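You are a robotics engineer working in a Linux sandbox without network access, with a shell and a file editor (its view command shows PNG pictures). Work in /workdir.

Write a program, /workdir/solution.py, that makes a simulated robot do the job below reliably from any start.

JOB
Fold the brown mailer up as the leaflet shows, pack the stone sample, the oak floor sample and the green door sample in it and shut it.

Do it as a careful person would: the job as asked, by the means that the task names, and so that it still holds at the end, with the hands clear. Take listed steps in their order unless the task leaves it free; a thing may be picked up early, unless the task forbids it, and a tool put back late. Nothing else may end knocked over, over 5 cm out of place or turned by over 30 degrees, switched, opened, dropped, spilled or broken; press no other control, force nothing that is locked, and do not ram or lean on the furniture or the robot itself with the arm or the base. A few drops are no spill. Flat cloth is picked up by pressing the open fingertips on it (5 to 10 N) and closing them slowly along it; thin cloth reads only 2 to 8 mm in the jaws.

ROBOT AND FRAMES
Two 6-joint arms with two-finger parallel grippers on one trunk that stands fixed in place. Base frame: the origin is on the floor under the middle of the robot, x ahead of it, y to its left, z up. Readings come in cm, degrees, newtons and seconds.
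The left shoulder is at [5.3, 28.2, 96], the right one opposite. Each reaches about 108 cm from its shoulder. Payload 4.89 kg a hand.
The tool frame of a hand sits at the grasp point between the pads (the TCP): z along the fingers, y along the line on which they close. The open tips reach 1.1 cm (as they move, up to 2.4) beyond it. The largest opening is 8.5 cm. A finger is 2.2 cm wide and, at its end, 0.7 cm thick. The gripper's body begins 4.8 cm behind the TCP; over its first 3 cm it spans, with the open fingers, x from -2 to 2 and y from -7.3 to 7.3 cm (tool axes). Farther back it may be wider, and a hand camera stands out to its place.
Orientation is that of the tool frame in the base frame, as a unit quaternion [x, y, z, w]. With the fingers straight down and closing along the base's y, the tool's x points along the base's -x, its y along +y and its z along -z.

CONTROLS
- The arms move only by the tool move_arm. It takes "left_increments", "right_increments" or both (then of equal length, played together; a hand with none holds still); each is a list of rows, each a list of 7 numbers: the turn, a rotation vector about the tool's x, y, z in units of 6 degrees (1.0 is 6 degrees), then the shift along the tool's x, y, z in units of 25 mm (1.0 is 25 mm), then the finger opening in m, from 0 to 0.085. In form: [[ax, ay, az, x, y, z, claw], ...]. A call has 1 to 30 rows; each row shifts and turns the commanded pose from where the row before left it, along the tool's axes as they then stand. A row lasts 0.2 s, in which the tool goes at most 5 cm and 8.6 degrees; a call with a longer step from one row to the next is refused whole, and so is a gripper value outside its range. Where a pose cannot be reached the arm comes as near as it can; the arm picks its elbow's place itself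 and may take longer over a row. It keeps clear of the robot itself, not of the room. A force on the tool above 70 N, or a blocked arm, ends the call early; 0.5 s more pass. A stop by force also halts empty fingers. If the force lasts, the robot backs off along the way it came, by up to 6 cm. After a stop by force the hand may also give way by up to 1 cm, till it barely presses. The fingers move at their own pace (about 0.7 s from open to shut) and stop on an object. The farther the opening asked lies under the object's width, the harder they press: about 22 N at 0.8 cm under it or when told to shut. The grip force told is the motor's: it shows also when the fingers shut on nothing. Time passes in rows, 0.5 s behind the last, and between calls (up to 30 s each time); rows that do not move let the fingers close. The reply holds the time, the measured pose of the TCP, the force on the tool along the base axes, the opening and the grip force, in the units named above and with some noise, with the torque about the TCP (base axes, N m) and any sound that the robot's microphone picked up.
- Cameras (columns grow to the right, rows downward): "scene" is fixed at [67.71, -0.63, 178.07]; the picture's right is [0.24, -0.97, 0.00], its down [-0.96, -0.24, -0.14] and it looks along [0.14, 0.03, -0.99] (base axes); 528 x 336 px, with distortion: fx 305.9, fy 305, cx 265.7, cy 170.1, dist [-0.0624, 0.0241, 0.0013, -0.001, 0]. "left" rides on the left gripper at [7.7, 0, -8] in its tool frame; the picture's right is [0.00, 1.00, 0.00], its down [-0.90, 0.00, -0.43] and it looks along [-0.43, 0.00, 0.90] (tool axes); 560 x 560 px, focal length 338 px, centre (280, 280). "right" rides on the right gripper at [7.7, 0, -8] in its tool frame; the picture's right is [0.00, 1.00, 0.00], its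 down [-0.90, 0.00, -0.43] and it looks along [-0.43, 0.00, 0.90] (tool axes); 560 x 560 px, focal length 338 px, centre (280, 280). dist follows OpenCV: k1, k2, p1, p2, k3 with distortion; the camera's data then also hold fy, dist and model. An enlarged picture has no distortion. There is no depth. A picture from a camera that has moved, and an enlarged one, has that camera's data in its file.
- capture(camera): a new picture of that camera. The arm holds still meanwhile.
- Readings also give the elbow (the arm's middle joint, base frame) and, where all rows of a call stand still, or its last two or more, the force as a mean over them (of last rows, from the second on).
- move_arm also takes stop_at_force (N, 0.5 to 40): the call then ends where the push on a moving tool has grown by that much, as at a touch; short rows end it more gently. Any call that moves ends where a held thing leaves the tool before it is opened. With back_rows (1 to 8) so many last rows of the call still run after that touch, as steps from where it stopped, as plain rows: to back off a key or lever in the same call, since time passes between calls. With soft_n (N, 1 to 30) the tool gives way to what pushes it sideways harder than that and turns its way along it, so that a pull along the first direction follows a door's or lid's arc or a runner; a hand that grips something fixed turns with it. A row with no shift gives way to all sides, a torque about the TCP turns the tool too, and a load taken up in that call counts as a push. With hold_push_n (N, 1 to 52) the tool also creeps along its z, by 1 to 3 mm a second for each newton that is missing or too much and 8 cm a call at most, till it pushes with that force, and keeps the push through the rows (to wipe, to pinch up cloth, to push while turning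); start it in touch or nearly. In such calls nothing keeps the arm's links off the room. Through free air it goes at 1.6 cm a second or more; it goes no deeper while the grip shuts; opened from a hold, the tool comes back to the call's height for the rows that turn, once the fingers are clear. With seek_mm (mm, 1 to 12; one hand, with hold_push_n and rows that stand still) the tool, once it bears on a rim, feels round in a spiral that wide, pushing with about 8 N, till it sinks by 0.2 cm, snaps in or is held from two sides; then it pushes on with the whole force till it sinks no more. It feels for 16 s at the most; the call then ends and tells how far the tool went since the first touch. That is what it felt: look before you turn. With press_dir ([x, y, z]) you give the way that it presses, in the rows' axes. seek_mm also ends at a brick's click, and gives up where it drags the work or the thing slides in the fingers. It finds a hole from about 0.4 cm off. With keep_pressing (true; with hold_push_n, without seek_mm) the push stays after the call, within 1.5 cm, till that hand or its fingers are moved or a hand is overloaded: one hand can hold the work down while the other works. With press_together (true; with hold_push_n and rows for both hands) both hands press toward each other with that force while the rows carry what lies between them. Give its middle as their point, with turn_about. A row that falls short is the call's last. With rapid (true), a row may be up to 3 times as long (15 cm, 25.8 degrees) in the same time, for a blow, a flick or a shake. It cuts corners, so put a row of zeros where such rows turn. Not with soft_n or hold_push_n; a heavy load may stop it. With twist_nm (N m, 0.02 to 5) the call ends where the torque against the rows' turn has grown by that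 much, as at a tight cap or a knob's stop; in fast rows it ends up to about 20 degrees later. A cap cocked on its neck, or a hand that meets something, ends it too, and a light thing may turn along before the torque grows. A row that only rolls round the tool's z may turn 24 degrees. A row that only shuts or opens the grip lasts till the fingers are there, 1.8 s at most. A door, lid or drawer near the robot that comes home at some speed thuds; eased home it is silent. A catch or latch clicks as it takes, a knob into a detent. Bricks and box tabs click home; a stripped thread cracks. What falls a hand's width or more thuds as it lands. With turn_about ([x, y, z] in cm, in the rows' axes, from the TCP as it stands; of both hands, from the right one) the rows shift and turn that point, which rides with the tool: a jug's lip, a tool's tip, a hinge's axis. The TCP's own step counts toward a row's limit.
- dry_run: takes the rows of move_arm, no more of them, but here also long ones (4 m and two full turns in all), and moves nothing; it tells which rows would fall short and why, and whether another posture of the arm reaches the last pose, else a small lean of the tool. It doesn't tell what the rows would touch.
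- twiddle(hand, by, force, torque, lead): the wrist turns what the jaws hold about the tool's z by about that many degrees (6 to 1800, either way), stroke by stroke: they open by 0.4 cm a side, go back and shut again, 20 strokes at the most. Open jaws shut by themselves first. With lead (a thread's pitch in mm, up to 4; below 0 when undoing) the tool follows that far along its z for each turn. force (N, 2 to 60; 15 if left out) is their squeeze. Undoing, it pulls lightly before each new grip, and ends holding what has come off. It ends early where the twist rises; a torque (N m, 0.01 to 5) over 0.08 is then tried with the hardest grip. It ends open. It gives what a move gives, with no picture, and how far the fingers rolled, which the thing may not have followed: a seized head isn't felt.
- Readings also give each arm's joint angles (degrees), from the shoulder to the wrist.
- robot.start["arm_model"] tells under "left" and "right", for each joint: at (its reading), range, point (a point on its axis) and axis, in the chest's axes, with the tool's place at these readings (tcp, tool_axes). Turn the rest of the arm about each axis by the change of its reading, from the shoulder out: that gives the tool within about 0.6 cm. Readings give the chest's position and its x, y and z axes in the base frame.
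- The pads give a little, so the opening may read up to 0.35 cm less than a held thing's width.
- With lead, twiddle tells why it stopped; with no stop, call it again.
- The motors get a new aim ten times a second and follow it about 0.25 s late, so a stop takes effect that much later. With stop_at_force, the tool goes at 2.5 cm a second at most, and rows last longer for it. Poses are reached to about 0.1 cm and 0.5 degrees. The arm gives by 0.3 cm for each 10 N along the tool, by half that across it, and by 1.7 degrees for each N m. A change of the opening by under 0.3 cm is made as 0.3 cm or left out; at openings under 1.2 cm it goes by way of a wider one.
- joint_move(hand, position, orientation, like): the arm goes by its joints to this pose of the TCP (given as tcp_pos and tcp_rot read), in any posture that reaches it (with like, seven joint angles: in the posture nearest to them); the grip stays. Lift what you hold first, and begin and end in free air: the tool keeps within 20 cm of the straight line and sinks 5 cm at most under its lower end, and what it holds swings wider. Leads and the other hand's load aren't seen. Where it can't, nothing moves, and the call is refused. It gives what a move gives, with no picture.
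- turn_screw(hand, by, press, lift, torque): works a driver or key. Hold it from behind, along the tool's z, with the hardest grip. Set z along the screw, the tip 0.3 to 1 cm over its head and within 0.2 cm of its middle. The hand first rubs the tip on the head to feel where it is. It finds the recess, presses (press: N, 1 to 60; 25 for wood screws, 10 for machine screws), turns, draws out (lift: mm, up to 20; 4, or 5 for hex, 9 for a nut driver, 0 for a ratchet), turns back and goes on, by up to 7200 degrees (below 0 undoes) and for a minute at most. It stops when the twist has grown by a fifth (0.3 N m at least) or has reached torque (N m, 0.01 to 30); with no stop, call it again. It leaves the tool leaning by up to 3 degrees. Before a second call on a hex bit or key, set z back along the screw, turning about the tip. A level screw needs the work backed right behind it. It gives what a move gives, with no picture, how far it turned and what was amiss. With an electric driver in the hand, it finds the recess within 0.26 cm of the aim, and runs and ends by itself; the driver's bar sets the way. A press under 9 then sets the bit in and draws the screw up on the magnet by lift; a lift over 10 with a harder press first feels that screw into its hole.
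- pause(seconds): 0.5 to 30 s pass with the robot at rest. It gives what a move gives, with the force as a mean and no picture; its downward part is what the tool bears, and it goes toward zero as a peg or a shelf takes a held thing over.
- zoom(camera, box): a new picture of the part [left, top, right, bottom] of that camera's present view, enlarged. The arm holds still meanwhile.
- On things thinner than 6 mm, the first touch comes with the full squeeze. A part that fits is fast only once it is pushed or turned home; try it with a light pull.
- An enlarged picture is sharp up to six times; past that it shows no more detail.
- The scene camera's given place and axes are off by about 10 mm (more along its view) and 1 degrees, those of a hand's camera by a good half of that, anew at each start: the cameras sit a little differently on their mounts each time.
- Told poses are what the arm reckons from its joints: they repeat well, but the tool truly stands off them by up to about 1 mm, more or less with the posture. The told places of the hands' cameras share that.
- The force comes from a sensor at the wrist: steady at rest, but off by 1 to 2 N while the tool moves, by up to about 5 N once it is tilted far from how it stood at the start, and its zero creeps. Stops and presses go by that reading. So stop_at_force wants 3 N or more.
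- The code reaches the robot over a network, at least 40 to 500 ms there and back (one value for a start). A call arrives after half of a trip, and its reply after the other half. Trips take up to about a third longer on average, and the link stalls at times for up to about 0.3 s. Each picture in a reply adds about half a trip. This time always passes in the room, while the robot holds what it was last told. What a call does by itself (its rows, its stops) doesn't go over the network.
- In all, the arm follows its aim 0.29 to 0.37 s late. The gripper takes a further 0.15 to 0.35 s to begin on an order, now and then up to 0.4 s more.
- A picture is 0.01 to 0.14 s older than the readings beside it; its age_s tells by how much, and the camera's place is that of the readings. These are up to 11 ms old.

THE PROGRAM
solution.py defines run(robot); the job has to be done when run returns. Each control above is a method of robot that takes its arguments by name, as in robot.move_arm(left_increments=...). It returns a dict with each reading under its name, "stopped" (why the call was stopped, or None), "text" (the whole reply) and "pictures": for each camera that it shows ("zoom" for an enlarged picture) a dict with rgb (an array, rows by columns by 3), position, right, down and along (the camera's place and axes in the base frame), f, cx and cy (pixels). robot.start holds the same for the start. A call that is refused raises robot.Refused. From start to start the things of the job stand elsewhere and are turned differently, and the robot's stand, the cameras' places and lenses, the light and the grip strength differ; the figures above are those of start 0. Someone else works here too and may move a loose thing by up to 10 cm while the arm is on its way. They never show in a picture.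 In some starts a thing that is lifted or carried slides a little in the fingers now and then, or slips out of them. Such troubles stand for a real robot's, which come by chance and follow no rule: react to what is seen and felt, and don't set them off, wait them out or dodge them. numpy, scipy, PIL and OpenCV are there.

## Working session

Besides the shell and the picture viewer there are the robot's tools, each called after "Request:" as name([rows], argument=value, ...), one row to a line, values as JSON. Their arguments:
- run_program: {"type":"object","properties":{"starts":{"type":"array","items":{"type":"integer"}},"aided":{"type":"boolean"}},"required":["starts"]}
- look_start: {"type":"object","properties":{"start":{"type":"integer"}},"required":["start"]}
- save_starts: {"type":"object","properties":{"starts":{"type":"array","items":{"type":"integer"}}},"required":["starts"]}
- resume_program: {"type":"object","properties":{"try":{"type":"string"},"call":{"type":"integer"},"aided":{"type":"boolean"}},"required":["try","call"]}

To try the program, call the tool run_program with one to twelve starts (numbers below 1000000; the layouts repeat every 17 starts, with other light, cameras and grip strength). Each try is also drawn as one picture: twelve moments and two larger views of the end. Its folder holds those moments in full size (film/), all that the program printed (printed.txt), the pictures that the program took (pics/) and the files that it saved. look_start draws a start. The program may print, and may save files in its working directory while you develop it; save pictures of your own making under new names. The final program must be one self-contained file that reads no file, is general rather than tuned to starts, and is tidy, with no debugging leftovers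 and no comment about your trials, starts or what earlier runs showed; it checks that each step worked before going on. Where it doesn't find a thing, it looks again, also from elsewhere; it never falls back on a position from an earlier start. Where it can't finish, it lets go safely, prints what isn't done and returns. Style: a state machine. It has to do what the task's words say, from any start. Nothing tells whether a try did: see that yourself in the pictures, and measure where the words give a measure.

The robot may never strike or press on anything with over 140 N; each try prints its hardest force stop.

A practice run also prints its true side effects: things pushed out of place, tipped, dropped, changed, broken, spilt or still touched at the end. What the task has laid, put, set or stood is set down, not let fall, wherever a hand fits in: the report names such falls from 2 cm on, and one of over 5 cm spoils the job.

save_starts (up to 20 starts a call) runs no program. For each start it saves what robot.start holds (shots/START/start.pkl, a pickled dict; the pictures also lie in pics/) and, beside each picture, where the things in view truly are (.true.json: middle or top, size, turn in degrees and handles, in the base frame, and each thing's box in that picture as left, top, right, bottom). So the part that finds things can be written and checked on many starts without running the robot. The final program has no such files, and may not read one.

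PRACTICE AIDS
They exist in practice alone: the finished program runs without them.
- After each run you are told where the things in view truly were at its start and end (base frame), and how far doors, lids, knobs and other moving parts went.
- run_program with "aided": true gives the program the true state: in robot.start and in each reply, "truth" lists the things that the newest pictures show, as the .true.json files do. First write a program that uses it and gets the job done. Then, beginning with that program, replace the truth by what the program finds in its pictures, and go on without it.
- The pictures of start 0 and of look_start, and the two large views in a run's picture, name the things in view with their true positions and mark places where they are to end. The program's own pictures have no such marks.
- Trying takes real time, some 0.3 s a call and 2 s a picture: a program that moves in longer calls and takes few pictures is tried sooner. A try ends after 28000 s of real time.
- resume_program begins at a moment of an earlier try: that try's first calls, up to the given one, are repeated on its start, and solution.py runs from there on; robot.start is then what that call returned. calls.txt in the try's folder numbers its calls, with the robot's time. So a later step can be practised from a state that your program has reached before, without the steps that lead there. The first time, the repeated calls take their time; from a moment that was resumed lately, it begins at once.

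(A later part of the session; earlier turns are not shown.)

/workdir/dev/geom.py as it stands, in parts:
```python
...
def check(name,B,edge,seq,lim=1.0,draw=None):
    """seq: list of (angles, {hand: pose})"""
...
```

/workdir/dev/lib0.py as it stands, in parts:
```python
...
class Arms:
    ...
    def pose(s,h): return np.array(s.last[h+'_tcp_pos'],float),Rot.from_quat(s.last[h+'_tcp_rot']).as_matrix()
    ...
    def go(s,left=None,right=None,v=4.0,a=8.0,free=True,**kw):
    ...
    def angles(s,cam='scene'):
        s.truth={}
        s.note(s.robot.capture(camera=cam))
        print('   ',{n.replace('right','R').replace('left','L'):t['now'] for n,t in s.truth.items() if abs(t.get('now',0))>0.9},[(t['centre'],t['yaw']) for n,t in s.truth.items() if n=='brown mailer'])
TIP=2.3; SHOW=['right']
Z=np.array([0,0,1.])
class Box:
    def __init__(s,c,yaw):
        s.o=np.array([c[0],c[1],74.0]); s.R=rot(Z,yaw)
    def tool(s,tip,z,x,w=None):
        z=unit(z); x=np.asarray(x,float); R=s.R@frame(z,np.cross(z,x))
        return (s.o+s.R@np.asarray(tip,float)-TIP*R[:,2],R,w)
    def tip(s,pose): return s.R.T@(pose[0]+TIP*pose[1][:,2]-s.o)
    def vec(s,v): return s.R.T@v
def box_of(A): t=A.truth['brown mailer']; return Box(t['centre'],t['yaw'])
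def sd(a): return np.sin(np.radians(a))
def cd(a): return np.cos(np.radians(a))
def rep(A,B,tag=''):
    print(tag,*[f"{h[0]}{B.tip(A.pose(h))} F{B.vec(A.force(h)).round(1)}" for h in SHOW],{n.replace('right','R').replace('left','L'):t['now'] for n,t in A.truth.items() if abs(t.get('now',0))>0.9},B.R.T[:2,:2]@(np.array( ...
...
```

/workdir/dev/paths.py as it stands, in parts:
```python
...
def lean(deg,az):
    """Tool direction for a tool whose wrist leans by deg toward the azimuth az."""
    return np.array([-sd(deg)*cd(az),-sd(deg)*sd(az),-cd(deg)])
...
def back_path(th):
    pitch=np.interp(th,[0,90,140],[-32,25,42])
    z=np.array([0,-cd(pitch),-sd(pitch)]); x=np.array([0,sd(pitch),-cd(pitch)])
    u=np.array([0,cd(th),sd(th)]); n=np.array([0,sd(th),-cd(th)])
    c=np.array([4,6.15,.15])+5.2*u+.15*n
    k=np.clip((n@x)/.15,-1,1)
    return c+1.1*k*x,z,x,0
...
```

```bash
cd /workdir; cat dev/geom.py; cat dev/paths.py; cat /tmp/c1.py; cat dev/e3.py; cat dev/e2.py
```

```text
import cv2,pickle
def _mir(p): return [(-x,y) for x,y in p]
PAN={}
def _add(n,parent,pt,ax,poly): PAN[n]=(parent,np.array([*pt,.15]),np.array([*ax,0.]),np.array(poly,float))
_add('base',None,(0,0),(1,0),[(-9.8,-6.15),(9.8,-6.15),(9.8,6.15),(-9.8,6.15)])
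_add('front','base',(0,-6.15),(-1,0),[(-9.5,-6.15),(9.5,-6.15),(9.5,-12.4),(-9.5,-12.4)])
_add('back','base',(0,6.15),(1,0),[(-9.5,6.15),(9.5,6.15),(9.5,12.46),(-9.5,12.46)])
_add('lid','back',(0,12.46),(1,0),[(-8.72,12.46),(8.72,12.46),(8.72,24.43),(-8.72,24.43)])
_add('tuck','lid',(0,24.43),(1,0),[(-8.2,24.43),(8.2,24.43),(8.2,28.3),(7.6,29.6),(6.4,30.1),(-6.4,30.1),(-7.6,29.6),(-8.2,28.3)])
for s in (1,-1):
    m=(lambda p:p) if s>0 else _mir
    ear=[(9.5,6.35),(14.7,6.35),(15.1,6.75),(15.1,10.6),(13.1,11.9),(9.5,12.2)]
    _add(f'bear{s}','back',(9.5*s,0),(0,-s),m(ear))
    _add(f'fear{s}','front',(9.5*s,0),(0,-s),m([(x,-y) for x,y in ear]))
    _add(f'outer{s}','base',(9.82*s,0),(0,-s),m([(9.82,-6.2),(16.13,-6.2),(16.13,6.2),(9.82,6.2)]))
    _add(f'top{s}',f'outer{s}',(16.13*s,0),(0,-s),m([(16.13,-6.2),(16.8,-6.2),(16.8,6.2),(16.13,6.2)]))
    _add(f'inner{s}',f'top{s}',(16.8*s,0),(0,-s),m([(16.8,-5.85),(22.8,-5.55),(22.8,5.55),(16.8,5.85)]))
    _add(f'wing{s}','lid',(8.72*s,0),(0,-s),m([(8.72,12.7),(10,12.95),(11.3,13.85),(12.7,15.45),(13.97,17.95),(13.97,21.75),(8.72,23.55)]))
def panel_frames(ang):
    T={}
    for n,(par,pt,ax,poly) in PAN.items():
        R,t=T[par] if par else (np.eye(3),np.zeros(3))
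        Q=rodr(ax,np.radians(ang.get(n,0))); T[n]=(R@Q,R@(pt-Q@pt)+t)
    return T
def _box(x,y,z,d=.45):
    g=[np.linspace(a,b,max(2,int((b-a)/d)+2)) for a,b in (x,y,z)]
    P=np.stack(np.meshgrid(*g),-1).reshape(-1,3)
    return P[(np.isin(P[:,0],x))|(np.isin(P[:,1],y))|(np.isin(P[:,2],z))]
def _link(a,b,r,hx):
    a=np.array(a);b=np.array(b);n=int(np.linalg.norm(b-a)/.5)+2
    return np.array([[x,*(a+(b-a)*t+r*np.array([np.cos(u),np.sin(u)]))] for t in np.linspace(0,1,n) for u in np.arange(8)*np.pi/4 for x in (-hx,0,hx)])
def _cyl(a,b,r):
    a=np.array(a,float);b=np.array(b,float);z=unit(b-a);R=frame(z,[1,.3,.1] if abs(z[0])<.8 else [0,1,0])
    return np.array([a+(b-a)*t+R@[r*np.cos(u),r*np.sin(u),0] for t in np.linspace(0,1,int(np.linalg.norm(b-a)/1.2)+2) for u in np.arange(18)*np.pi/9])
_G={}
def gripper(w):
    w=round(w*5)/5
    if w not in _G:
        y=w/2+.75; z=6.09+np.sqrt(5.75**2-(y-1.32)**2); q=np.arcsin((3.7)/5.75)-np.arcsin((y-1.32)/5.75)
        dr=(3.06+3.15*np.cos(q)+.41*np.sin(q),5.49+3.15*np.sin(q)-.41*np.cos(q))
        pad=_box((-1.1,1.1),(w/2,w/2+.75),(z+.7,z+4.45))
        lk=np.vstack([_link((y+.2,z+1.2),(y+1.8,z-.65),.55,1.35),_link((y+1.8,z-.65),dr,.55,1.35),_link(dr,(3.06,5.49),.55,1.35),_link((1.32,6.09),(y,z),.55,1.95)])
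        body=np.vstack([_box((-2,2),(-3.7,3.7),(4.2,7.6),.8),_cyl([0,0,-14],[0,0,4.2],3.8),_box((-5.3,-3),(-1.5,1.5),(2.2,5.8),.8)])
        cam=np.vstack([_box((6.2,9.7),(-1.6,1.6),(2.6,5.9),.8),_cyl([3.7,0,2],[7,0,4],.5)])
        o=np.array([0,0,13.95]); f=np.array([1,-1,1])
        _G[w]={'pad':np.vstack([pad,pad*f])-o,'link':np.vstack([lk,lk*f])-o,'body':body-o,'cam':cam-o}
    return _G[w]
def arm_points(C,pose,q):
    p,R,w=pose; d={k:v@R.T+p for k,v in gripper(w).items()}
    _,_,P,Ax=C.fk(q); wc=p-24.2*R[:,2]; u=unit(P[4]-wc); v=unit(P[3]-P[4])
    d['wrist']=np.vstack([_cyl(wc-4.5*u,P[4]+5*u,4.3),_cyl(P[4],P[3]+5*v,4.5),_cyl(P[2],P[3],4.5)])
    return d
def poly_dist(P,poly):
    a=poly;b=np.roll(poly,-1,0);e=b-a
    t=np.clip(((P[:,None,:2]-a)*e).sum(-1)/(e*e).sum(-1),0,1)
    d=np.linalg.norm(P[:,None,:2]-a-t[...,None]*e,axis=-1).min(1)
    cr=e[:,0]*(P[:,None,1]-a[:,1])-e[:,1]*(P[:,None,0]-a[:,0])
    d[(cr>=0).all(1)|(cr<=0).all(1)]=0
    return np.hypot(d,P[:,2]-.15)-.15
from scipy.spatial import cKDTree
_st=pickle.load(open('/workdir/shots/0/start.pkl','rb')); CH={h:Chain(_st,h) for h in H}
def best_q(C,p,R):
    out=[]
    for j6 in (-120,0,120):
        q=C.q0.copy(); q[5]=j6; q,e=C.ik(p,R,q,80); out.append((e>.05,abs(q[5]),e,q))
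    o=min(out,key=lambda o:o[:3]); return o[3],o[2]
def check(name,B,edge,seq,lim=1.0,draw=None):
    """seq: list of (angles, {hand: pose})"""
    worst={};qs={};Q={h:[] for h in H};ims=[]
    def put(k,d,i):
        if d<lim and d<worst.get(k,(9,))[0]: worst[k]=(round(float(d),2),i)
    for i,(ang,poses) in enumerate(seq):
        T=panel_frames(ang);pts={}
        for h,pose in poses.items():
            qs[h],e=CH[h].ik(*pose[:2],qs[h],60) if h in qs else best_q(CH[h],*pose[:2])
            Q[h].append(qs[h])
            if e>.05: put(h+' UNREACH',-e,i)
            pts[h]={k:(v-B.o)@B.R for k,v in arm_points(CH[h],pose,qs[h]).items()}
            for k,P in pts[h].items():
                Wd=P@B.R.T+B.o; dt=np.hypot(np.maximum(edge-Wd[:,0],0),np.maximum(np.maximum(P[:,2],-4-P[:,2]),0))+np.where(Wd[:,0]>edge,np.minimum(P[:,2],0),0)
                if k!='pad': put(f'{h[0]}.{k}-table',dt.min(),i)
                for n,(R,t) in T.items():
                    L=(P-t)@R; m=np.abs(L[:,2])<lim+.4
                    if m.any(): put(f'{h[0]}.{k}-{n}',poly_dist(L[m],PAN[n][3]).min(),i)
        if len(pts)==2:
            for k,P in pts['left'].items():
                tr=cKDTree(P)
                for k2,P2 in pts['right'].items(): put(f'L.{k}-R.{k2}',tr.query(P2)[0].min()-1,i)
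        if draw and i in draw:
            row=[]
            for u,v in (([1,0,0],[0,1,0]),([1,0,0],[0,0,1]),([0,1,0],[0,0,1])):
                im=np.full((300,420,3),255,np.uint8); f=lambda P:np.c_[210+8*P@u,(170 if v[1] else 260)-8*P@v].astype(int)
                for h in pts:
                    for P in pts[h].values():
                        a=f(P);a=a[(a>=0).all(1)&(a<[420,300]).all(1)];im[a[:,1],a[:,0]]=(200,0,0) if h=='left' else (0,140,0)
                for n,(R,t) in T.items(): cv2.polylines(im,[f(np.c_[PAN[n][3],np.full(len(PAN[n][3]),.15)]@R.T+t)],True,(0,0,200))
                row.append(im)
            ims.append(np.hstack(row))
    print(name,worst)
    for h in H:
        if Q[h]: a=np.array(Q[h]); print('    ',h,'elbow>=%.0f J4 %.0f..%.0f J5 %.0f..%.0f J6 %.0f..%.0f'%(a[:,2].min(),a[:,3].min(),a[:,3].max(),a[:,4].min(),a[:,4].max(),a[:,5].min(),a[:,5].max()))
    if ims: cv2.imwrite('/tmp/a.png',np.vstack(ims))
SIDE={1:'left',-1:'right'}
def lean(deg,az):
    """Tool direction for a tool whose wrist leans by deg toward the azimuth az."""
    return np.array([-sd(deg)*cd(az),-sd(deg)*sd(az),-cd(deg)])
def mirror(s,tip,z,x,w=0):
    m=np.array([s,1,1.]); return np.asarray(tip)*m,np.asarray(z)*m,np.asarray(x)*m,w
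def back_path(th):
    pitch=np.interp(th,[0,90,140],[-32,25,42])
    z=np.array([0,-cd(pitch),-sd(pitch)]); x=np.array([0,sd(pitch),-cd(pitch)])
    u=np.array([0,cd(th),sd(th)]); n=np.array([0,sd(th),-cd(th)])
    c=np.array([4,6.15,.15])+5.2*u+.15*n
    k=np.clip((n@x)/.15,-1,1)
    return c+1.1*k*x,z,x,0
def front_path(th,x0):
    u=np.array([0,-cd(th),sd(th)]); n=np.array([0,-sd(th),-cd(th)])
    if th<=90: return [x0,-6.15-1.25-6.25*cd(th),np.interp(th,[30,60,90],[.8,2.5,4.2])],[0,0,-1],[0,-1,0],0
    return np.array([x0,-7.25,.15])+4.6*u+.15*n,[0,0,-1],[0,-1,0],0
def back_ear_path(ph,wall=85):
    u=np.array([cd(ph),-sd(ph),0]); n=np.array([sd(ph),cd(ph),0])
    az=np.interp(ph,[0,60,120,170],[35,10,-35,-70]); L=np.interp(ph,[0,60,170],[35,25,20])
    z=lean(L,az); x=np.array([cd(az),sd(az),0])
    R=frame(z,np.cross(z,x))
    c=np.array([9.5,6.15+1.8*cd(wall),1.8])+4.2*u+n*(.15+1.1*abs(R[:,0]@n)+.75*abs(R[:,1]@n))
    return c,z,x,0
def front_ear_path(ph,w,wall=82):
    d=np.array([-sd(ph/2),cd(ph/2),0]); r=min(4.2,w/2*np.tan(np.radians(min(ph,170)/2))) if w>3 else 4.2
    return np.array([9.5,-6.15-3.5*cd(wall),3])+d*(r-1.4),[0,0,-1],d*-1,w
for f in ('lib0','geom','paths'): exec(open(f'/workdir/dev/{f}.py').read())
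for edge in (56,67):
    B=Box([edge+8.5,0],90); print('== edge',edge)
    hold=B.tool([-6,-2.5,.5],lean(58,205),[0,0,1],0)
    check('back',B,edge,[({'back':t},{'left':B.tool(*back_path(t)),'right':hold}) for t in range(0,141,10)],draw=[0,14] if edge==56 else None)
    hold=B.tool([1.5,1,.6],lean(35,180),[0,-1,0],0)
    check('front',B,edge,[({'back':78,'front':t},{'left':B.tool(*front_path(t,7)),'right':hold}) for t in range(0,141,10)])
    for s in (1,-1):
        hold=B.tool(*mirror(s,[-3,0,.6],lean(35,180),[0,-1,0]))
        check('bear',B,edge,[({'back':85,'front':80,f'bear{s}':t},{SIDE[s]:B.tool(*mirror(s,*back_ear_path(t))),SIDE[-s]:hold}) for t in range(0,171,10)])
    s=1;hold=B.tool(*mirror(s,[-3,0,.6],lean(35,180),[0,-1,0]))
    check('fear',B,edge,[({'back':80,'front':82,'bear1':90,f'fear{s}':t},{SIDE[s]:B.tool(*mirror(s,*front_ear_path(t,w))),SIDE[-s]:hold}) for t,w in [(0,6),(40,6),(80,6),(110,6),(130,4),(150,2.5),(170,1.3)]])
def run(robot):
    t0=time.time()
    A=Arms(robot); B=box_of(A); dn=[0,0,-1]
    R=lambda x,y,z:B.tool([x,y,z],dn,[0,-1,0],0)
    rep(A,B); print(time.time()-t0)
    for T in (10,30):
        A.go(right=[R(-3,-11,3.5),R(-3,-7.3,3.5)]+[R(-3,-6.15-1.1-4*cd(a)-.15*sd(a),.15+4*sd(a)-.15*cd(a)) for a in range(90,141,10)],v=2); rep(A,B)
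        robot.pause(seconds=T); A.note(robot.pause(seconds=.5)); rep(A,B,T)
        A.go(right=[R(-3,-9,7),R(-3,-12,7)]); rep(A,B,' back'); print(time.time()-t0)
    A.note(robot.pause(seconds=10)); rep(A,B,' 10 s later')
    B=box_of(A); th=A.truth['front wall']['now']
    Hh=np.array([9.5,-6.15-3.5*cd(th),0])
    def P(phi,w,z=3.0):
        d=np.array([-sd(phi/2),cd(phi/2),0]); c=Hh+d*(min(4.2,w/2*np.tan(np.radians(min(phi,170)/2)) if w>3 else 4.2)-1.4)
        return B.tool(c+[0,0,z],dn,-d,w)
    p=P(0,6); q=(p[0]-B.R[:,1]*1.5,p[1],6)
    A.go(right=[(q[0]+5*Z,q[1],6),q,q,q,p]); rep(A,B)
    A.go(right=[P(a,6) for a in range(20,111,15)]); rep(A,B)
    for phi,w in ((130,4),(150,2.5),(170,1.3),(180,.7)):
        A.go(right=[P(phi,w)]*2); rep(A,B,w); 
    print(A.last['right_gripper_width'],A.last['right_finger_force']); robot.capture(camera='right')
    A.go(right=[P(150,4),P(120,7),P(90,8),P(90,8),P(90,8,9)]); rep(A,B)
    A.note(robot.pause(seconds=5)); rep(A,B);robot.capture(camera='right'); print(time.time()-t0)
def run(robot):
    A=Arms(robot); A.angles('scene'); B=box_of(A)
    zl=[sd(30),0,-cd(30)]
    L=lambda x,y,z:B.tool([x,y,z],zl,[0,-1,0],0)
    dn=[0,0,-1]
    R=lambda x,y,z:B.tool([x,y,z],dn,[0,-1,0],0)
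    A.go(left=[L(3,2,10),L(3,2,1.)],right=[R(3,-14.2,10),R(3,-14.2,1)])
    pd=A.cmd['left'][1].T@-Z
    A.go(left=[L(3,2,1.)]*3,hold_push_n=35,keep_pressing=True,press_dir=pd.tolist())
    A.go(right=[R(3,-14.2,-.5)],v=.2,stop_at_force=4)
    z=B.tip(A.pose('right'))[2]
    for N in (12,20):
        A.go(right=[R(3,-14.2,2),R(3,-14.2,z)],v=1)
        A.go(right=[R(3,-13.6,z)])
        for k in range(6):
            A.go(right=[R(3,B.tip(A.cmd['right'])[1]+.15,z)],free=False)
            if -B.vec(A.force('right'))[1]>N: break
        y=B.tip(A.cmd['right'])[1]
        A.go(right=[R(3,y+6.3*(1-cd(a)),z+6.3*sd(a)) for a in (8,16,24,32,40,48,56,62)],v=2,free=False); rep(A,B,'lift')
        if A.truth['front wall']['now']>10: break
    def back():
        p=B.tip(A.pose('right')); 
        A.go(right=[R(3,p[1],max(p[2],4.5)),R(3,-9,7),R(3,-14,7)] if p[1]>-7 else [R(3,-14.5,p[2])],v=1.5); rep(A,B,'  back')
    back()
    if A.truth['front wall']['now']<5: return
    A.go(left=[L(3,2,4),L(-15,4,4),L(-15,4,1)])
    A.go(left=[L(-15,4,1.)]*3,hold_push_n=35,keep_pressing=True,press_dir=pd.tolist())
    R=lambda x,y,z:B.tool([x-7,y,z],dn,[0,-1,0],0)
    for th in (75,90,90,110,130,150,165,178):
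        if th<=90: way=[R(3,-14,.7),R(3,-11.5,.7),R(3,-10,2),R(3,-6.15-1.25-6.25*cd(th),2.5)]
        else: way=[R(3,-14,2.5),R(3,-10,2.5),R(3,-7.3,3.5)]+[R(3,-6.15-1.1-4*cd(a)-.15*sd(a),.15+4*sd(a)-.15*cd(a)) for a in list(range(90,th,10))+[th]]
        A.go(right=way,v=1); rep(A,B,th)
        back()
    robot.pause(seconds=30); A.angles()
```

```bash
cd /workdir; ls start0 start0/pics shots/14 shots/14/* pics | head -80; cat dev/tile.py dev/mk.sh
```

```text
shots/14/start.pkl

pics:

shots/14:
pics
start.pkl

shots/14/pics:
000_left.json
000_left.png
000_left.true.json
000_right.json
000_right.png
000_right.true.json
000_scene.json
000_scene.png
000_scene.true.json

start0:
pics

start0/pics:
000_left.json
000_left.png
000_right.json
000_right.png
000_scene.json
000_scene.png
import sys,cv2,numpy as np
cols=int(sys.argv[1]);W=int(sys.argv[2]);ims=[]
for f in sys.argv[3:]:
    im=cv2.imread(f);im=cv2.resize(im,(W,int(im.shape[0]*W/im.shape[1])),interpolation=cv2.INTER_AREA)
    cv2.putText(im,f.split('/')[-1][:-4],(3,14),0,0.5,(0,255,255),1);ims.append(im)
rows=[]
for r in range(0,len(ims),cols):
    row=ims[r:r+cols];h=max(i.shape[0] for i in row)
    row=[np.pad(i,((0,h-i.shape[0]),(0,0),(0,0))) for i in row]+[np.zeros((h,W,3),np.uint8)]*(cols-len(row))
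    rows.append(np.hstack(row))
cv2.imwrite('/tmp/a.png',np.vstack(rows))
#!/bin/bash
cd /workdir/dev; cat "$@" > ../solution.py; python3 -m py_compile ../solution.py
```

View /workdir/start0/pics/000_scene.png

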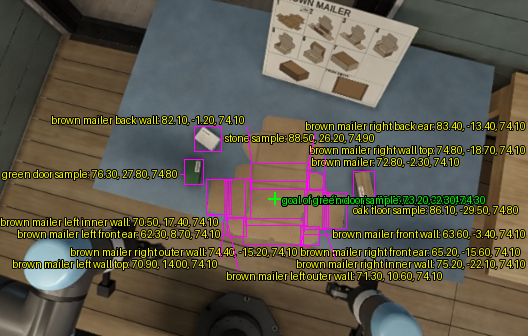

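```bash
cd /workdir; python3 - <<'E'
import cv2,numpy as np,json
ims=[]
for i in range(17):
    im=cv2.imread(f'shots/{i}/pics/000_scene.png');im=cv2.resize(im,(396,252),interpolation=cv2.INTER_AREA)
    cv2.putText(im,str(i),(3,14),0,0.5,(0,255,255),1);ims.append(im)
ims+= [ims[0]*0]*3
cv2.imwrite('/tmp/a.png',np.vstack([np.hstack(ims[r*4:r*4+4]) for r in range(5)]))
for i in range(17):
    t=json.load(open(f'shots/{i}/pics/000_scene.true.json'))
    t=t if isinstance(t,list) else t.get('things',t)
    print(i,[(x['name'][:9],x.get('centre'),x.get('yaw')) for x in t if 'mailer ' not in x['name'] and 'goal' not in x['name']])
E
```

```text
0 [('brown mai', [72.8, -2.3, 74.1], -83.0), ('stone sam', [88.5, 26.2, 74.9], 67.0), ('oak floor', [86.1, -29.5, 74.8], -157.0), ('green doo', [76.3, 27.8, 74.8], 8.0)]
1 [('brown mai', [76.2, -2.9, 74.1], -113.0), ('stone sam', [63.9, 22.8, 74.9], -173.0), ('oak floor', [81.3, -29.1, 74.8], 57.0), ('green doo', [74.0, 27.2, 74.8], -114.0)]
2 [('brown mai', [74.0, 6.9, 74.1], -111.0), ('stone sam', [89.3, 48.1, 74.9], 148.0), ('oak floor', [68.1, -26.8, 74.8], -146.0), ('green doo', [72.6, 34.9, 74.8], -4.0)]
3 [('brown mai', [78.9, -15.4, 74.1], 26.0), ('stone sam', [64.4, 20.1, 74.9], 92.0), ('oak floor', [85.8, -35.0, 74.8], -10.0), ('green doo', [89.7, 20.4, 74.8], -28.0)]
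4 [('brown mai', [73.4, -2.8, 74.1], -80.0), ('stone sam', [86.9, 33.2, 74.9], -132.0), ('oak floor', [73.7, -37.6, 74.8], -30.0), ('green doo', [98.5, 25.0, 74.8], -62.0)]
5 [('brown mai', [78.2, 18.2, 74.1], 160.0), ('stone sam', [75.3, 43.5, 74.9], 95.0), ('oak floor', [73.2, -31.2, 74.8], 78.0), ('green doo', [90.2, 41.8, 74.8], -17.0)]
6 [('brown mai', [77.6, 9.9, 74.1], -136.0), ('stone sam', [73.2, 28.3, 74.9], -165.0), ('oak floor', [80.9, -30.9, 74.8], 96.0), ('green doo', [82.4, 40.7, 74.8], 27.0)]
7 [('brown mai', [75.1, 7.2, 74.1], -101.0), ('stone sam', [95.7, 27.4, 74.9], 147.0), ('oak floor', [82.5, -25.5, 74.8], 154.0), ('green doo', [91.5, 46.0, 74.8], 167.0)]
8 [('brown mai', [82.9, 4.2, 74.1], 140.0), ('stone sam', [75.4, 36.4, 74.9], -27.0), ('oak floor', [78.4, -30.6, 74.8], -3.0), ('green doo', [94.4, 37.8, 74.8], 28.0)]
9 [('brown mai', [81.7, 1.7, 74.1], 145.0), ('stone sam', [65.1, 29.6, 74.9], 36.0), ('oak floor', [85.9, -32.7, 74.8], 92.0), ('green doo', [83.4, 27.9, 74.8], -105.0)]
10 [('brown mai', [81.3, 5.4, 74.1], 142.0), ('stone sam', [81.6, 43.1, 74.9], 145.0), ('oak floor', [78.1, -46.1, 74.8], 14.0), ('green doo', [104.3, 20.6, 74.8], -51.0)]
11 [('brown mai', [86.3, -6.3, 74.1], 139.0), ('stone sam', [83.9, 36.3, 74.9], 128.0), ('oak floor', [80.7, -45.6, 74.8], 90.0), ('green doo', [92.3, 21.0, 74.8], 166.0)]
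12 [('brown mai', [72.5, 1.1, 74.1], -77.0), ('stone sam', [72.2, 45.8, 74.9], -94.0), ('oak floor', [71.8, -33.2, 74.8], 102.0), ('green doo', [70.8, 29.9, 74.8], 170.0)]
13 [('brown mai', [74.1, -3.9, 74.1], -74.0), ('stone sam', [68.9, 23.4, 74.9], -40.0), ('oak floor', [65.9, -34.3, 74.8], 129.0), ('green doo', [91.9, 21.8, 74.8], -116.0)]
14 [('brown mai', [88.9, 8.2, 74.1], 101.0), ('stone sam', [67.0, 38.3, 74.9], 35.0), ('oak floor', [72.9, -37.1, 74.8], 125.0), ('green doo', [77.8, 42.3, 74.8], 27.0)]
15 [('brown mai', [73.9, 0.6, 74.1], -86.0), ('stone sam', [79.5, 30.4, 74.9], -42.0), ('oak floor', [71.9, -32.7, 74.8], 68.0), ('green doo', [92.8, 36.1, 74.8], -94.0)]
16 [('brown mai', [73.0, 0.2, 74.1], -95.0), ('stone sam', [63.1, 21.6, 74.9], 104.0), ('oak floor', [85.8, -41.2, 74.8], -120.0), ('green doo', [81.0, 33.9, 74.8], -46.0)]
```

View /tmp/a.png

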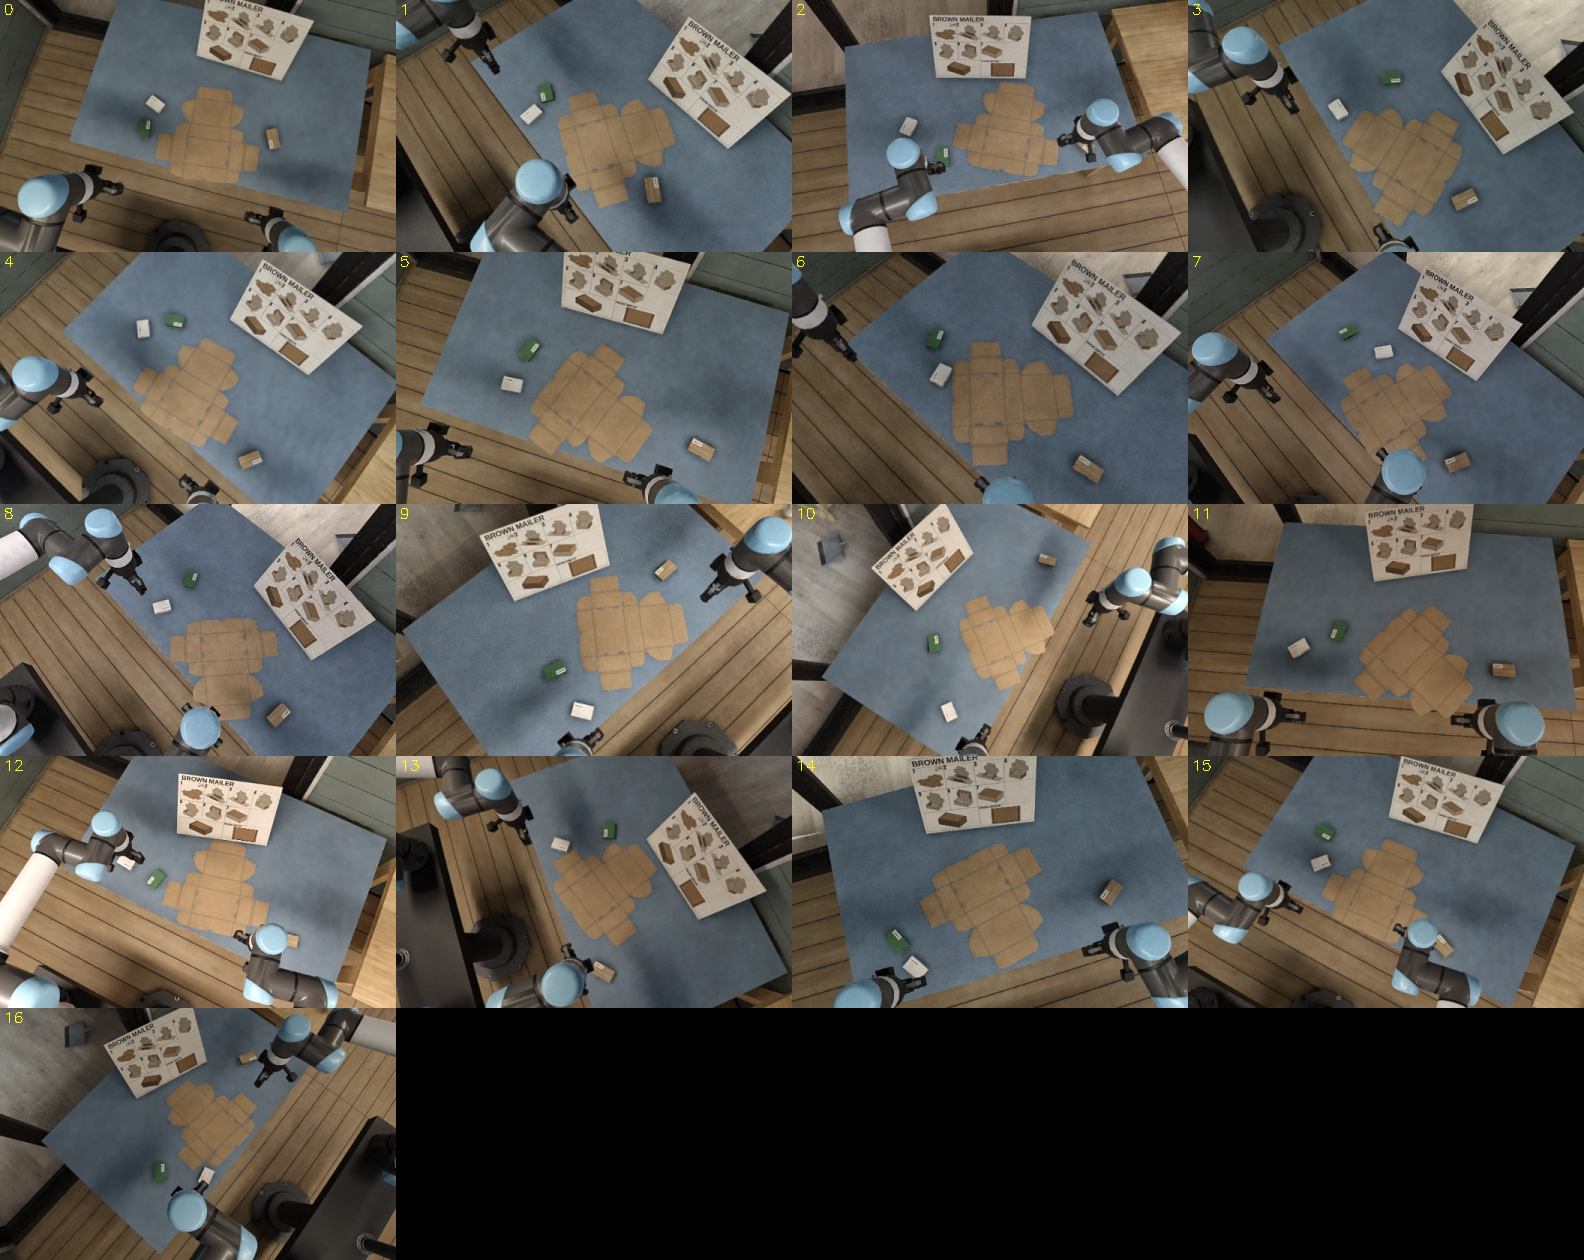

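```bash
cd /workdir; cat > /tmp/edge.py <<'E'
import pickle,numpy as np,cv2,json
def project(pic,P):
    d=P-np.array(pic['position']); x=d@pic['right']; y=d@pic['down']; z=d@pic['along']; x=x/z;y=y/z
    k=pic.get('dist')
    if k is not None:
        r2=x*x+y*y; g=1+k[0]*r2+k[1]*r2*r2+k[4]*r2**3
        x,y=x*g+2*k[2]*x*y+k[3]*(r2+2*x*x),y*g+k[2]*(r2+2*y*y)+2*k[3]*x*y
    return np.stack([pic['f']*x+pic['cx'],pic.get('fy',pic['f'])*y+pic['cy']],-1)
xs=np.arange(40,130,.25);ys=np.arange(-70,70,.25)
G=np.stack([*np.meshgrid(xs,ys,indexing='ij'),np.full((len(xs),len(ys)),74.)],-1)
out={}
for i in range(17):
    s=pickle.load(open(f'shots/{i}/start.pkl','rb')); res=[]
    for c in ('scene','left','right'):
        p=s['pictures'][c]; uv=project(p,G).astype(np.float32)
        im=cv2.remap(p['rgb'],uv[...,0],uv[...,1],cv2.INTER_LINEAR).astype(float)
        blue=(im[...,2]>im[...,0]*1.12)&(im[...,2]>40)
        blue=cv2.morphologyEx(blue.astype(np.uint8),cv2.MORPH_OPEN,np.ones((5,5)))>0
        col=[xs[np.argmax(blue[:,j])] for j in range(len(ys)) if blue[:,j].any()]
        res.append(np.percentile(col,30) if col else None)
    t=json.load(open(f'shots/{i}/pics/000_scene.true.json'))
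    print(i,res, s['left_tcp_pos'],s['right_tcp_pos'])
E
python3 /tmp/edge.py; python3 -c "
import pickle;s=pickle.load(open('/workdir/shots/14/start.pkl','rb'));print(s.keys());print({k:v for k,v in s['pictures']['left'].items() if k!='rgb'})"; cat shots/14/pics/000_scene.true.json | head -c 1500
```

```text
0 [np.float64(61.5), np.float64(63.5), np.float64(62.0)] [54.95, 26.25, 107.27] [55.15, -26.0, 97.15]
1 [np.float64(58.25), np.float64(58.0), np.float64(56.75)] [61.18, 30.17, 107.0] [53.92, -15.19, 102.67]
2 [np.float64(59.5), np.float64(58.0), np.float64(57.0)] [59.81, 38.6, 105.6] [62.37, -13.7, 103.39]
3 [np.float64(56.25), np.float64(57.5), np.float64(57.25)] [52.39, 20.07, 102.2] [55.83, -31.95, 103.76]
4 [np.float64(62.75), np.float64(61.5), np.float64(62.0)] [56.31, 20.87, 100.73] [56.45, -25.98, 100.31]
5 [np.float64(58.25), np.float64(57.75), np.float64(57.0)] [53.14, 43.15, 104.91] [59.91, -9.94, 105.66]
6 [np.float64(56.5), np.float64(57.0), np.float64(58.0)] [54.62, 39.91, 106.29] [53.92, -15.31, 98.29]
7 [np.float64(61.0), np.float64(62.0), np.float64(62.25)] [52.02, 35.89, 97.7] [63.56, -10.58, 99.03]
8 [np.float64(64.75), np.float64(62.25), np.float64(63.0)] [68.54, 36.27, 103.92] [54.68, -12.41, 98.98]
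9 [np.float64(55.25), np.float64(56.75), np.float64(57.5)] [57.61, 34.63, 102.86] [65.65, -23.52, 106.89]
10 [np.float64(65.5), np.float64(62.25), np.float64(62.5)] [66.59, 41.95, 106.02] [53.02, -18.26, 103.22]
11 [np.float64(68.0), np.float64(67.5), np.float64(67.5)] [57.91, 27.35, 100.9] [60.04, -25.81, 101.53]
12 [np.float64(57.25), np.float64(57.25), np.float64(56.25)] [68.74, 36.15, 103.6] [59.43, -17.04, 106.31]
13 [np.float64(60.5), np.float64(76.75), np.float64(72.25)] [58.74, 23.58, 97.35] [60.05, -26.92, 101.73]
14 [np.float64(57.75), np.float64(57.0), np.float64(56.5)] [62.43, 36.26, 103.88] [57.29, -19.77, 97.59]
15 [np.float64(61.25), np.float64(61.75), np.float64(62.25)] [57.24, 25.12, 102.29] [66.83, -18.7, 100.08]
16 [np.float64(57.25), np.float64(57.0), np.float64(69.45)] [62.34, 32.37, 106.27] [69.95, -21.66, 100.47]
dict_keys(['stopped', 'text', 'clock', 'left_tcp_pos', 'left_tcp_rot', 'left_wrist_force', 'left_torque', 'left_gripper_width', 'left_finger_force', 'left_joint angles', 'left_elbow', 'right_tcp_pos', 'right_tcp_rot', 'right_wrist_force', 'right_torque', 'right_gripper_width', 'right_finger_force', 'right_joint angles', 'right_elbow', 'chest position', 'chest axes', 'pictures', 'arm_model'])
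{'position': array([ 54.59,  36.26, 112.  ]), 'right': array([ 7.0e-04,  1.0e+00, -1.4e-03]), 'down': array([ 9.029e-01, -1.000e-04,  4.299e-01]), 'along': array([ 0.4299, -0.0016, -0.9029]), 'f': 338.5, 'cx': 280.0, 'cy': 280.0, 'age_s': 0.036}
{"time_s": 0.0, "things": [{"name": "brown mailer", "centre": [88.9, 8.2, 74.1], "size": [19.6, 12.3, 0.3], "yaw": 101.0, "tilt": 0, "foot_top_z": [74.0, 74.3], "box": [211, 139, 294, 209]}, {"name": "stone sample", "centre": [67.0, 38.3, 74.9], "size": [7.5, 5.0, 1.8], "yaw": 35.0, "tilt": 0, "foot_top_z": [74.0, 75.8], "box": [148, 266, 182, 295]}, {"name": "brown mailer inside", "top": [88.5, 8.1, 74.3], "size": [15.2, 9.6], "yaw": 101.0}, {"name": "oak floor sample", "centre": [72.9, -37.1, 74.8], "size": [9.0, 5.0, 1.6], "yaw": 125.0, "tilt": 0, "foot_top_z": [74.0, 75.6], "box": [408, 163, 442, 200]}, {"name": "green door sample", "centre": [77.8, 42.3, 74.8], "size": [8.0, 5.0, 1.6], "yaw": 27.0, "tilt": 0, "foot_top_z": [74.0, 75.6], "box": [124, 230, 159, 265]}, {"name": "brown mailer left lid wing", "centre": [72.9, -6.3, 74.1], "handles": [[72.1, -8.8, 74.1]], "moves": "turns", "axis": [-0.98, -0.2, 0.0], "pivot": [72.7, -4.0, 74.1], "now": 0.0, "shut_open": [90.0, 0.0], "box": [302, 198, 335, 234]}, {"name": "brown mailer tuck flap", "centre": [62.2, 2.8, 74.1], "handles": [[60.3, 2.4, 74.1]], "moves": "turns", "axis": [-0.2, 0.98, 0.0], "pivot": [65.0, 3.3, 74.1], "now": -0.0, "shut_open": [90.0, 0.0], "box": [267, 238, 329, 283]}, {"name": "brown mailer lid", "centre": [70.8, 4.5, 74.1], "moves": "turns", "axis": [-0.2, 0.98, 0.0], "pivot": [76.7, 5.7, 74.1], "now": -0.0, "shut_open": [90.0, 0.0], "box": [245, 198, 323, 268]}, {"name": "brown mailer right lid wi
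```

```bash
cd /workdir; sed -i 's/pitch=np.interp(th,\[0,90,140\],\[-32,25,42\])/pitch=np.interp(th,[0,30,90,140],[-14,-5,25,42])/' dev/paths.py
cat > /tmp/c1.py <<'E'
for f in ('lib0','geom','paths'): exec(open(f'/workdir/dev/{f}.py').read())
for edge in (57,67):
    B=Box([edge+8.5,0],90); print('== edge',edge)
    hold=B.tool([-20,0,.3-1.2],lean(10,180),[-1,0,0],8.5)
    def bp(t):
        p=list(back_path(t)); p[0][0]=0; return p
    check('back',B,edge,[({'back':t},{'left':B.tool(*bp(t)),'right':hold}) for t in range(0,141,10)],draw=[0,14] if edge==57 else None)
E
python3 /tmp/c1.py
```

```text
== edge 57
back {'left UNREACH': (-1.79, 0), 'l.pad-back': (-0.05, 12), 'l.pad-lid': (0.02, 13), 'l.link-lid': (0.12, 0), 'l.body-lid': (-0.12, 1), 'l.body-tuck': (-0.11, 0), 'l.wrist-lid': (-0.13, 0), 'l.wrist-tuck': (-0.14, 0), 'l.wrist-wing1': (0.13, 0), 'r.pad-inner-1': (-0.14, 14)}
     left elbow>=80 J4 198..273 J5 115..135 J6 -14..24
     right elbow>=104 J4 142..142 J5 80..80 J6 -86..-86
== edge 67
back {'l.pad-back': (-0.05, 12), 'l.pad-lid': (0.02, 13), 'l.link-lid': (0.12, 0), 'l.body-lid': (-0.12, 1), 'l.body-tuck': (-0.11, 0), 'l.wrist-tuck': (-0.14, 0), 'r.pad-inner-1': (-0.14, 14)}
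     left elbow>=70 J4 191..270 J5 111..128 J6 -11..20
     right elbow>=85 J4 132..132 J5 80..80 J6 -87..-87
```

View /tmp/a.png

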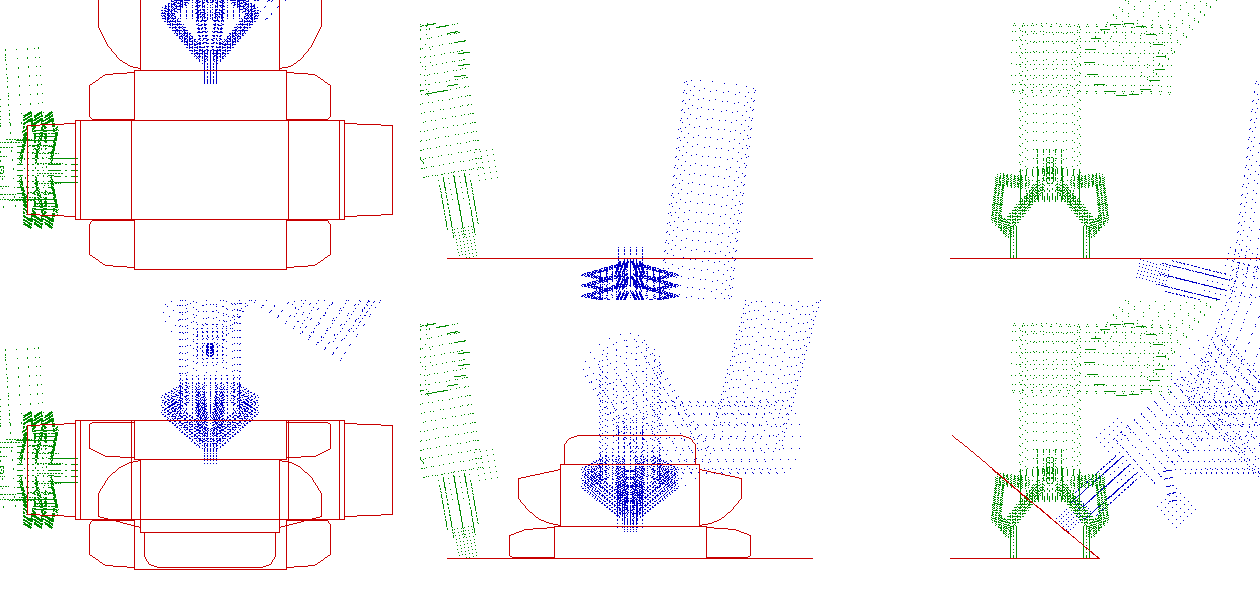

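```bash
cd /workdir; python3 - <<'E'
s=open('dev/lib0.py').read()
s=s.replace("return (s.o+s.R@np.asarray(tip,float)-TIP*R[:,2],R,w)","return (s.o+s.R@np.asarray(tip,float)-reach(w or 0)*R[:,2],R,w)")
s=s.replace("def tip(s,pose): return s.R.T@(pose[0]+TIP*pose[1][:,2]-s.o)","def tip(s,pose,w=0): return s.R.T@(pose[0]+reach(w)*pose[1][:,2]-s.o)")
s=s.replace("class Box:","def reach(w): return np.sqrt(5.75**2-(w/2-.57)**2)-3.41\nclass Box:")
s+='''
def press(A,h,pose,N=30,d=None):
    A.go(**{h:[pose]*3},hold_push_n=N,keep_pressing=True,press_dir=(pose[1].T@(-Z if d is None else d)).tolist())
def up(pose,d,w=None): return (pose[0]+d*Z,pose[1],pose[2] if w is None else w)
def here(A,h,w=None): return (*A.pose(h),w)
'''
open('dev/lib0.py','w').write(s)
E
cat > dev/e4.py <<'E'
DN=[0,0,-1]
def slide(A,h,B,T,at=(0,2)):
    k=1 if (B.R[:,1]+T.R[:,1])[0]<0 else -1
    P=lambda F,z:F.tool([*at,z],DN,[0,k,0],8.5)
    A.go(**{h:[P(B,12),P(B,1)]})
    A.go(**{h:[P(B,1)]*3},hold_push_n=15,keep_pressing=True); rep(A,B,'pressed')
    A.go(**{h:[P(T,1)]},v=2,a=6,free=False,hold_push_n=15); rep(A,T,'slid')
    print(A.truth['brown mailer'])
    A.go(**{h:[up(A.cmd[h]+(8.5,),10)]},free=False)
def fwd(p): return np.array([0,-cd(p),-sd(p)]),np.array([0,sd(p),-cd(p)])
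def run(robot):
    global SHOW; SHOW=['left','right']
    A=Arms(robot); A.angles('scene'); B=box_of(A); edge=57
    T=Box([edge+10.5,0],90)
    slide(A,'left',B,T); A.angles('scene'); B=box_of(A)
    hold=lambda z:B.tool([-19.5,0,z],lean(10,180),[-1,0,0],8.5)
    L=lambda y,z,p,x=0:B.tool([x,y,z],*fwd(p),0)
    A.go(left=[L(30,20,45,10),L(34,10,10),L(34,-3,0)],right=[hold(12),hold(5),hold(1)])
    press(A,'right',hold(1),25); rep(A,B,'held')
    A.go(left=[L(23,-3,0)]); rep(A,B)
    for y,z in ((22.5,3),(21,8),(18,12),(14.5,14.5)):
        A.go(left=[L(y,z,0)],v=2.5); rep(A,B,'lift')
    A.go(left=[L(24,8,0),L(22,2,5)]); rep(A,B,'off')
    for t in (40,60,80,100,120,130,138):
        c,z,x,w=back_path(t); c[0]=0
        A.go(left=[B.tool(c,z,x,0)],v=2); rep(A,B,t)
    A.go(left=[L(9,6,30),L(16,6,20)]); rep(A,B,'off')
    A.angles('scene')
E
sed -i 's/pitch=np.interp(th,\[0,30,90,140\],\[-14,-5,25,42\])/pitch=np.interp(th,[40,90,140],[5,25,42])/' dev/paths.py
dev/mk.sh lib0.py paths.py e4.py
```

```text
(no output)
```

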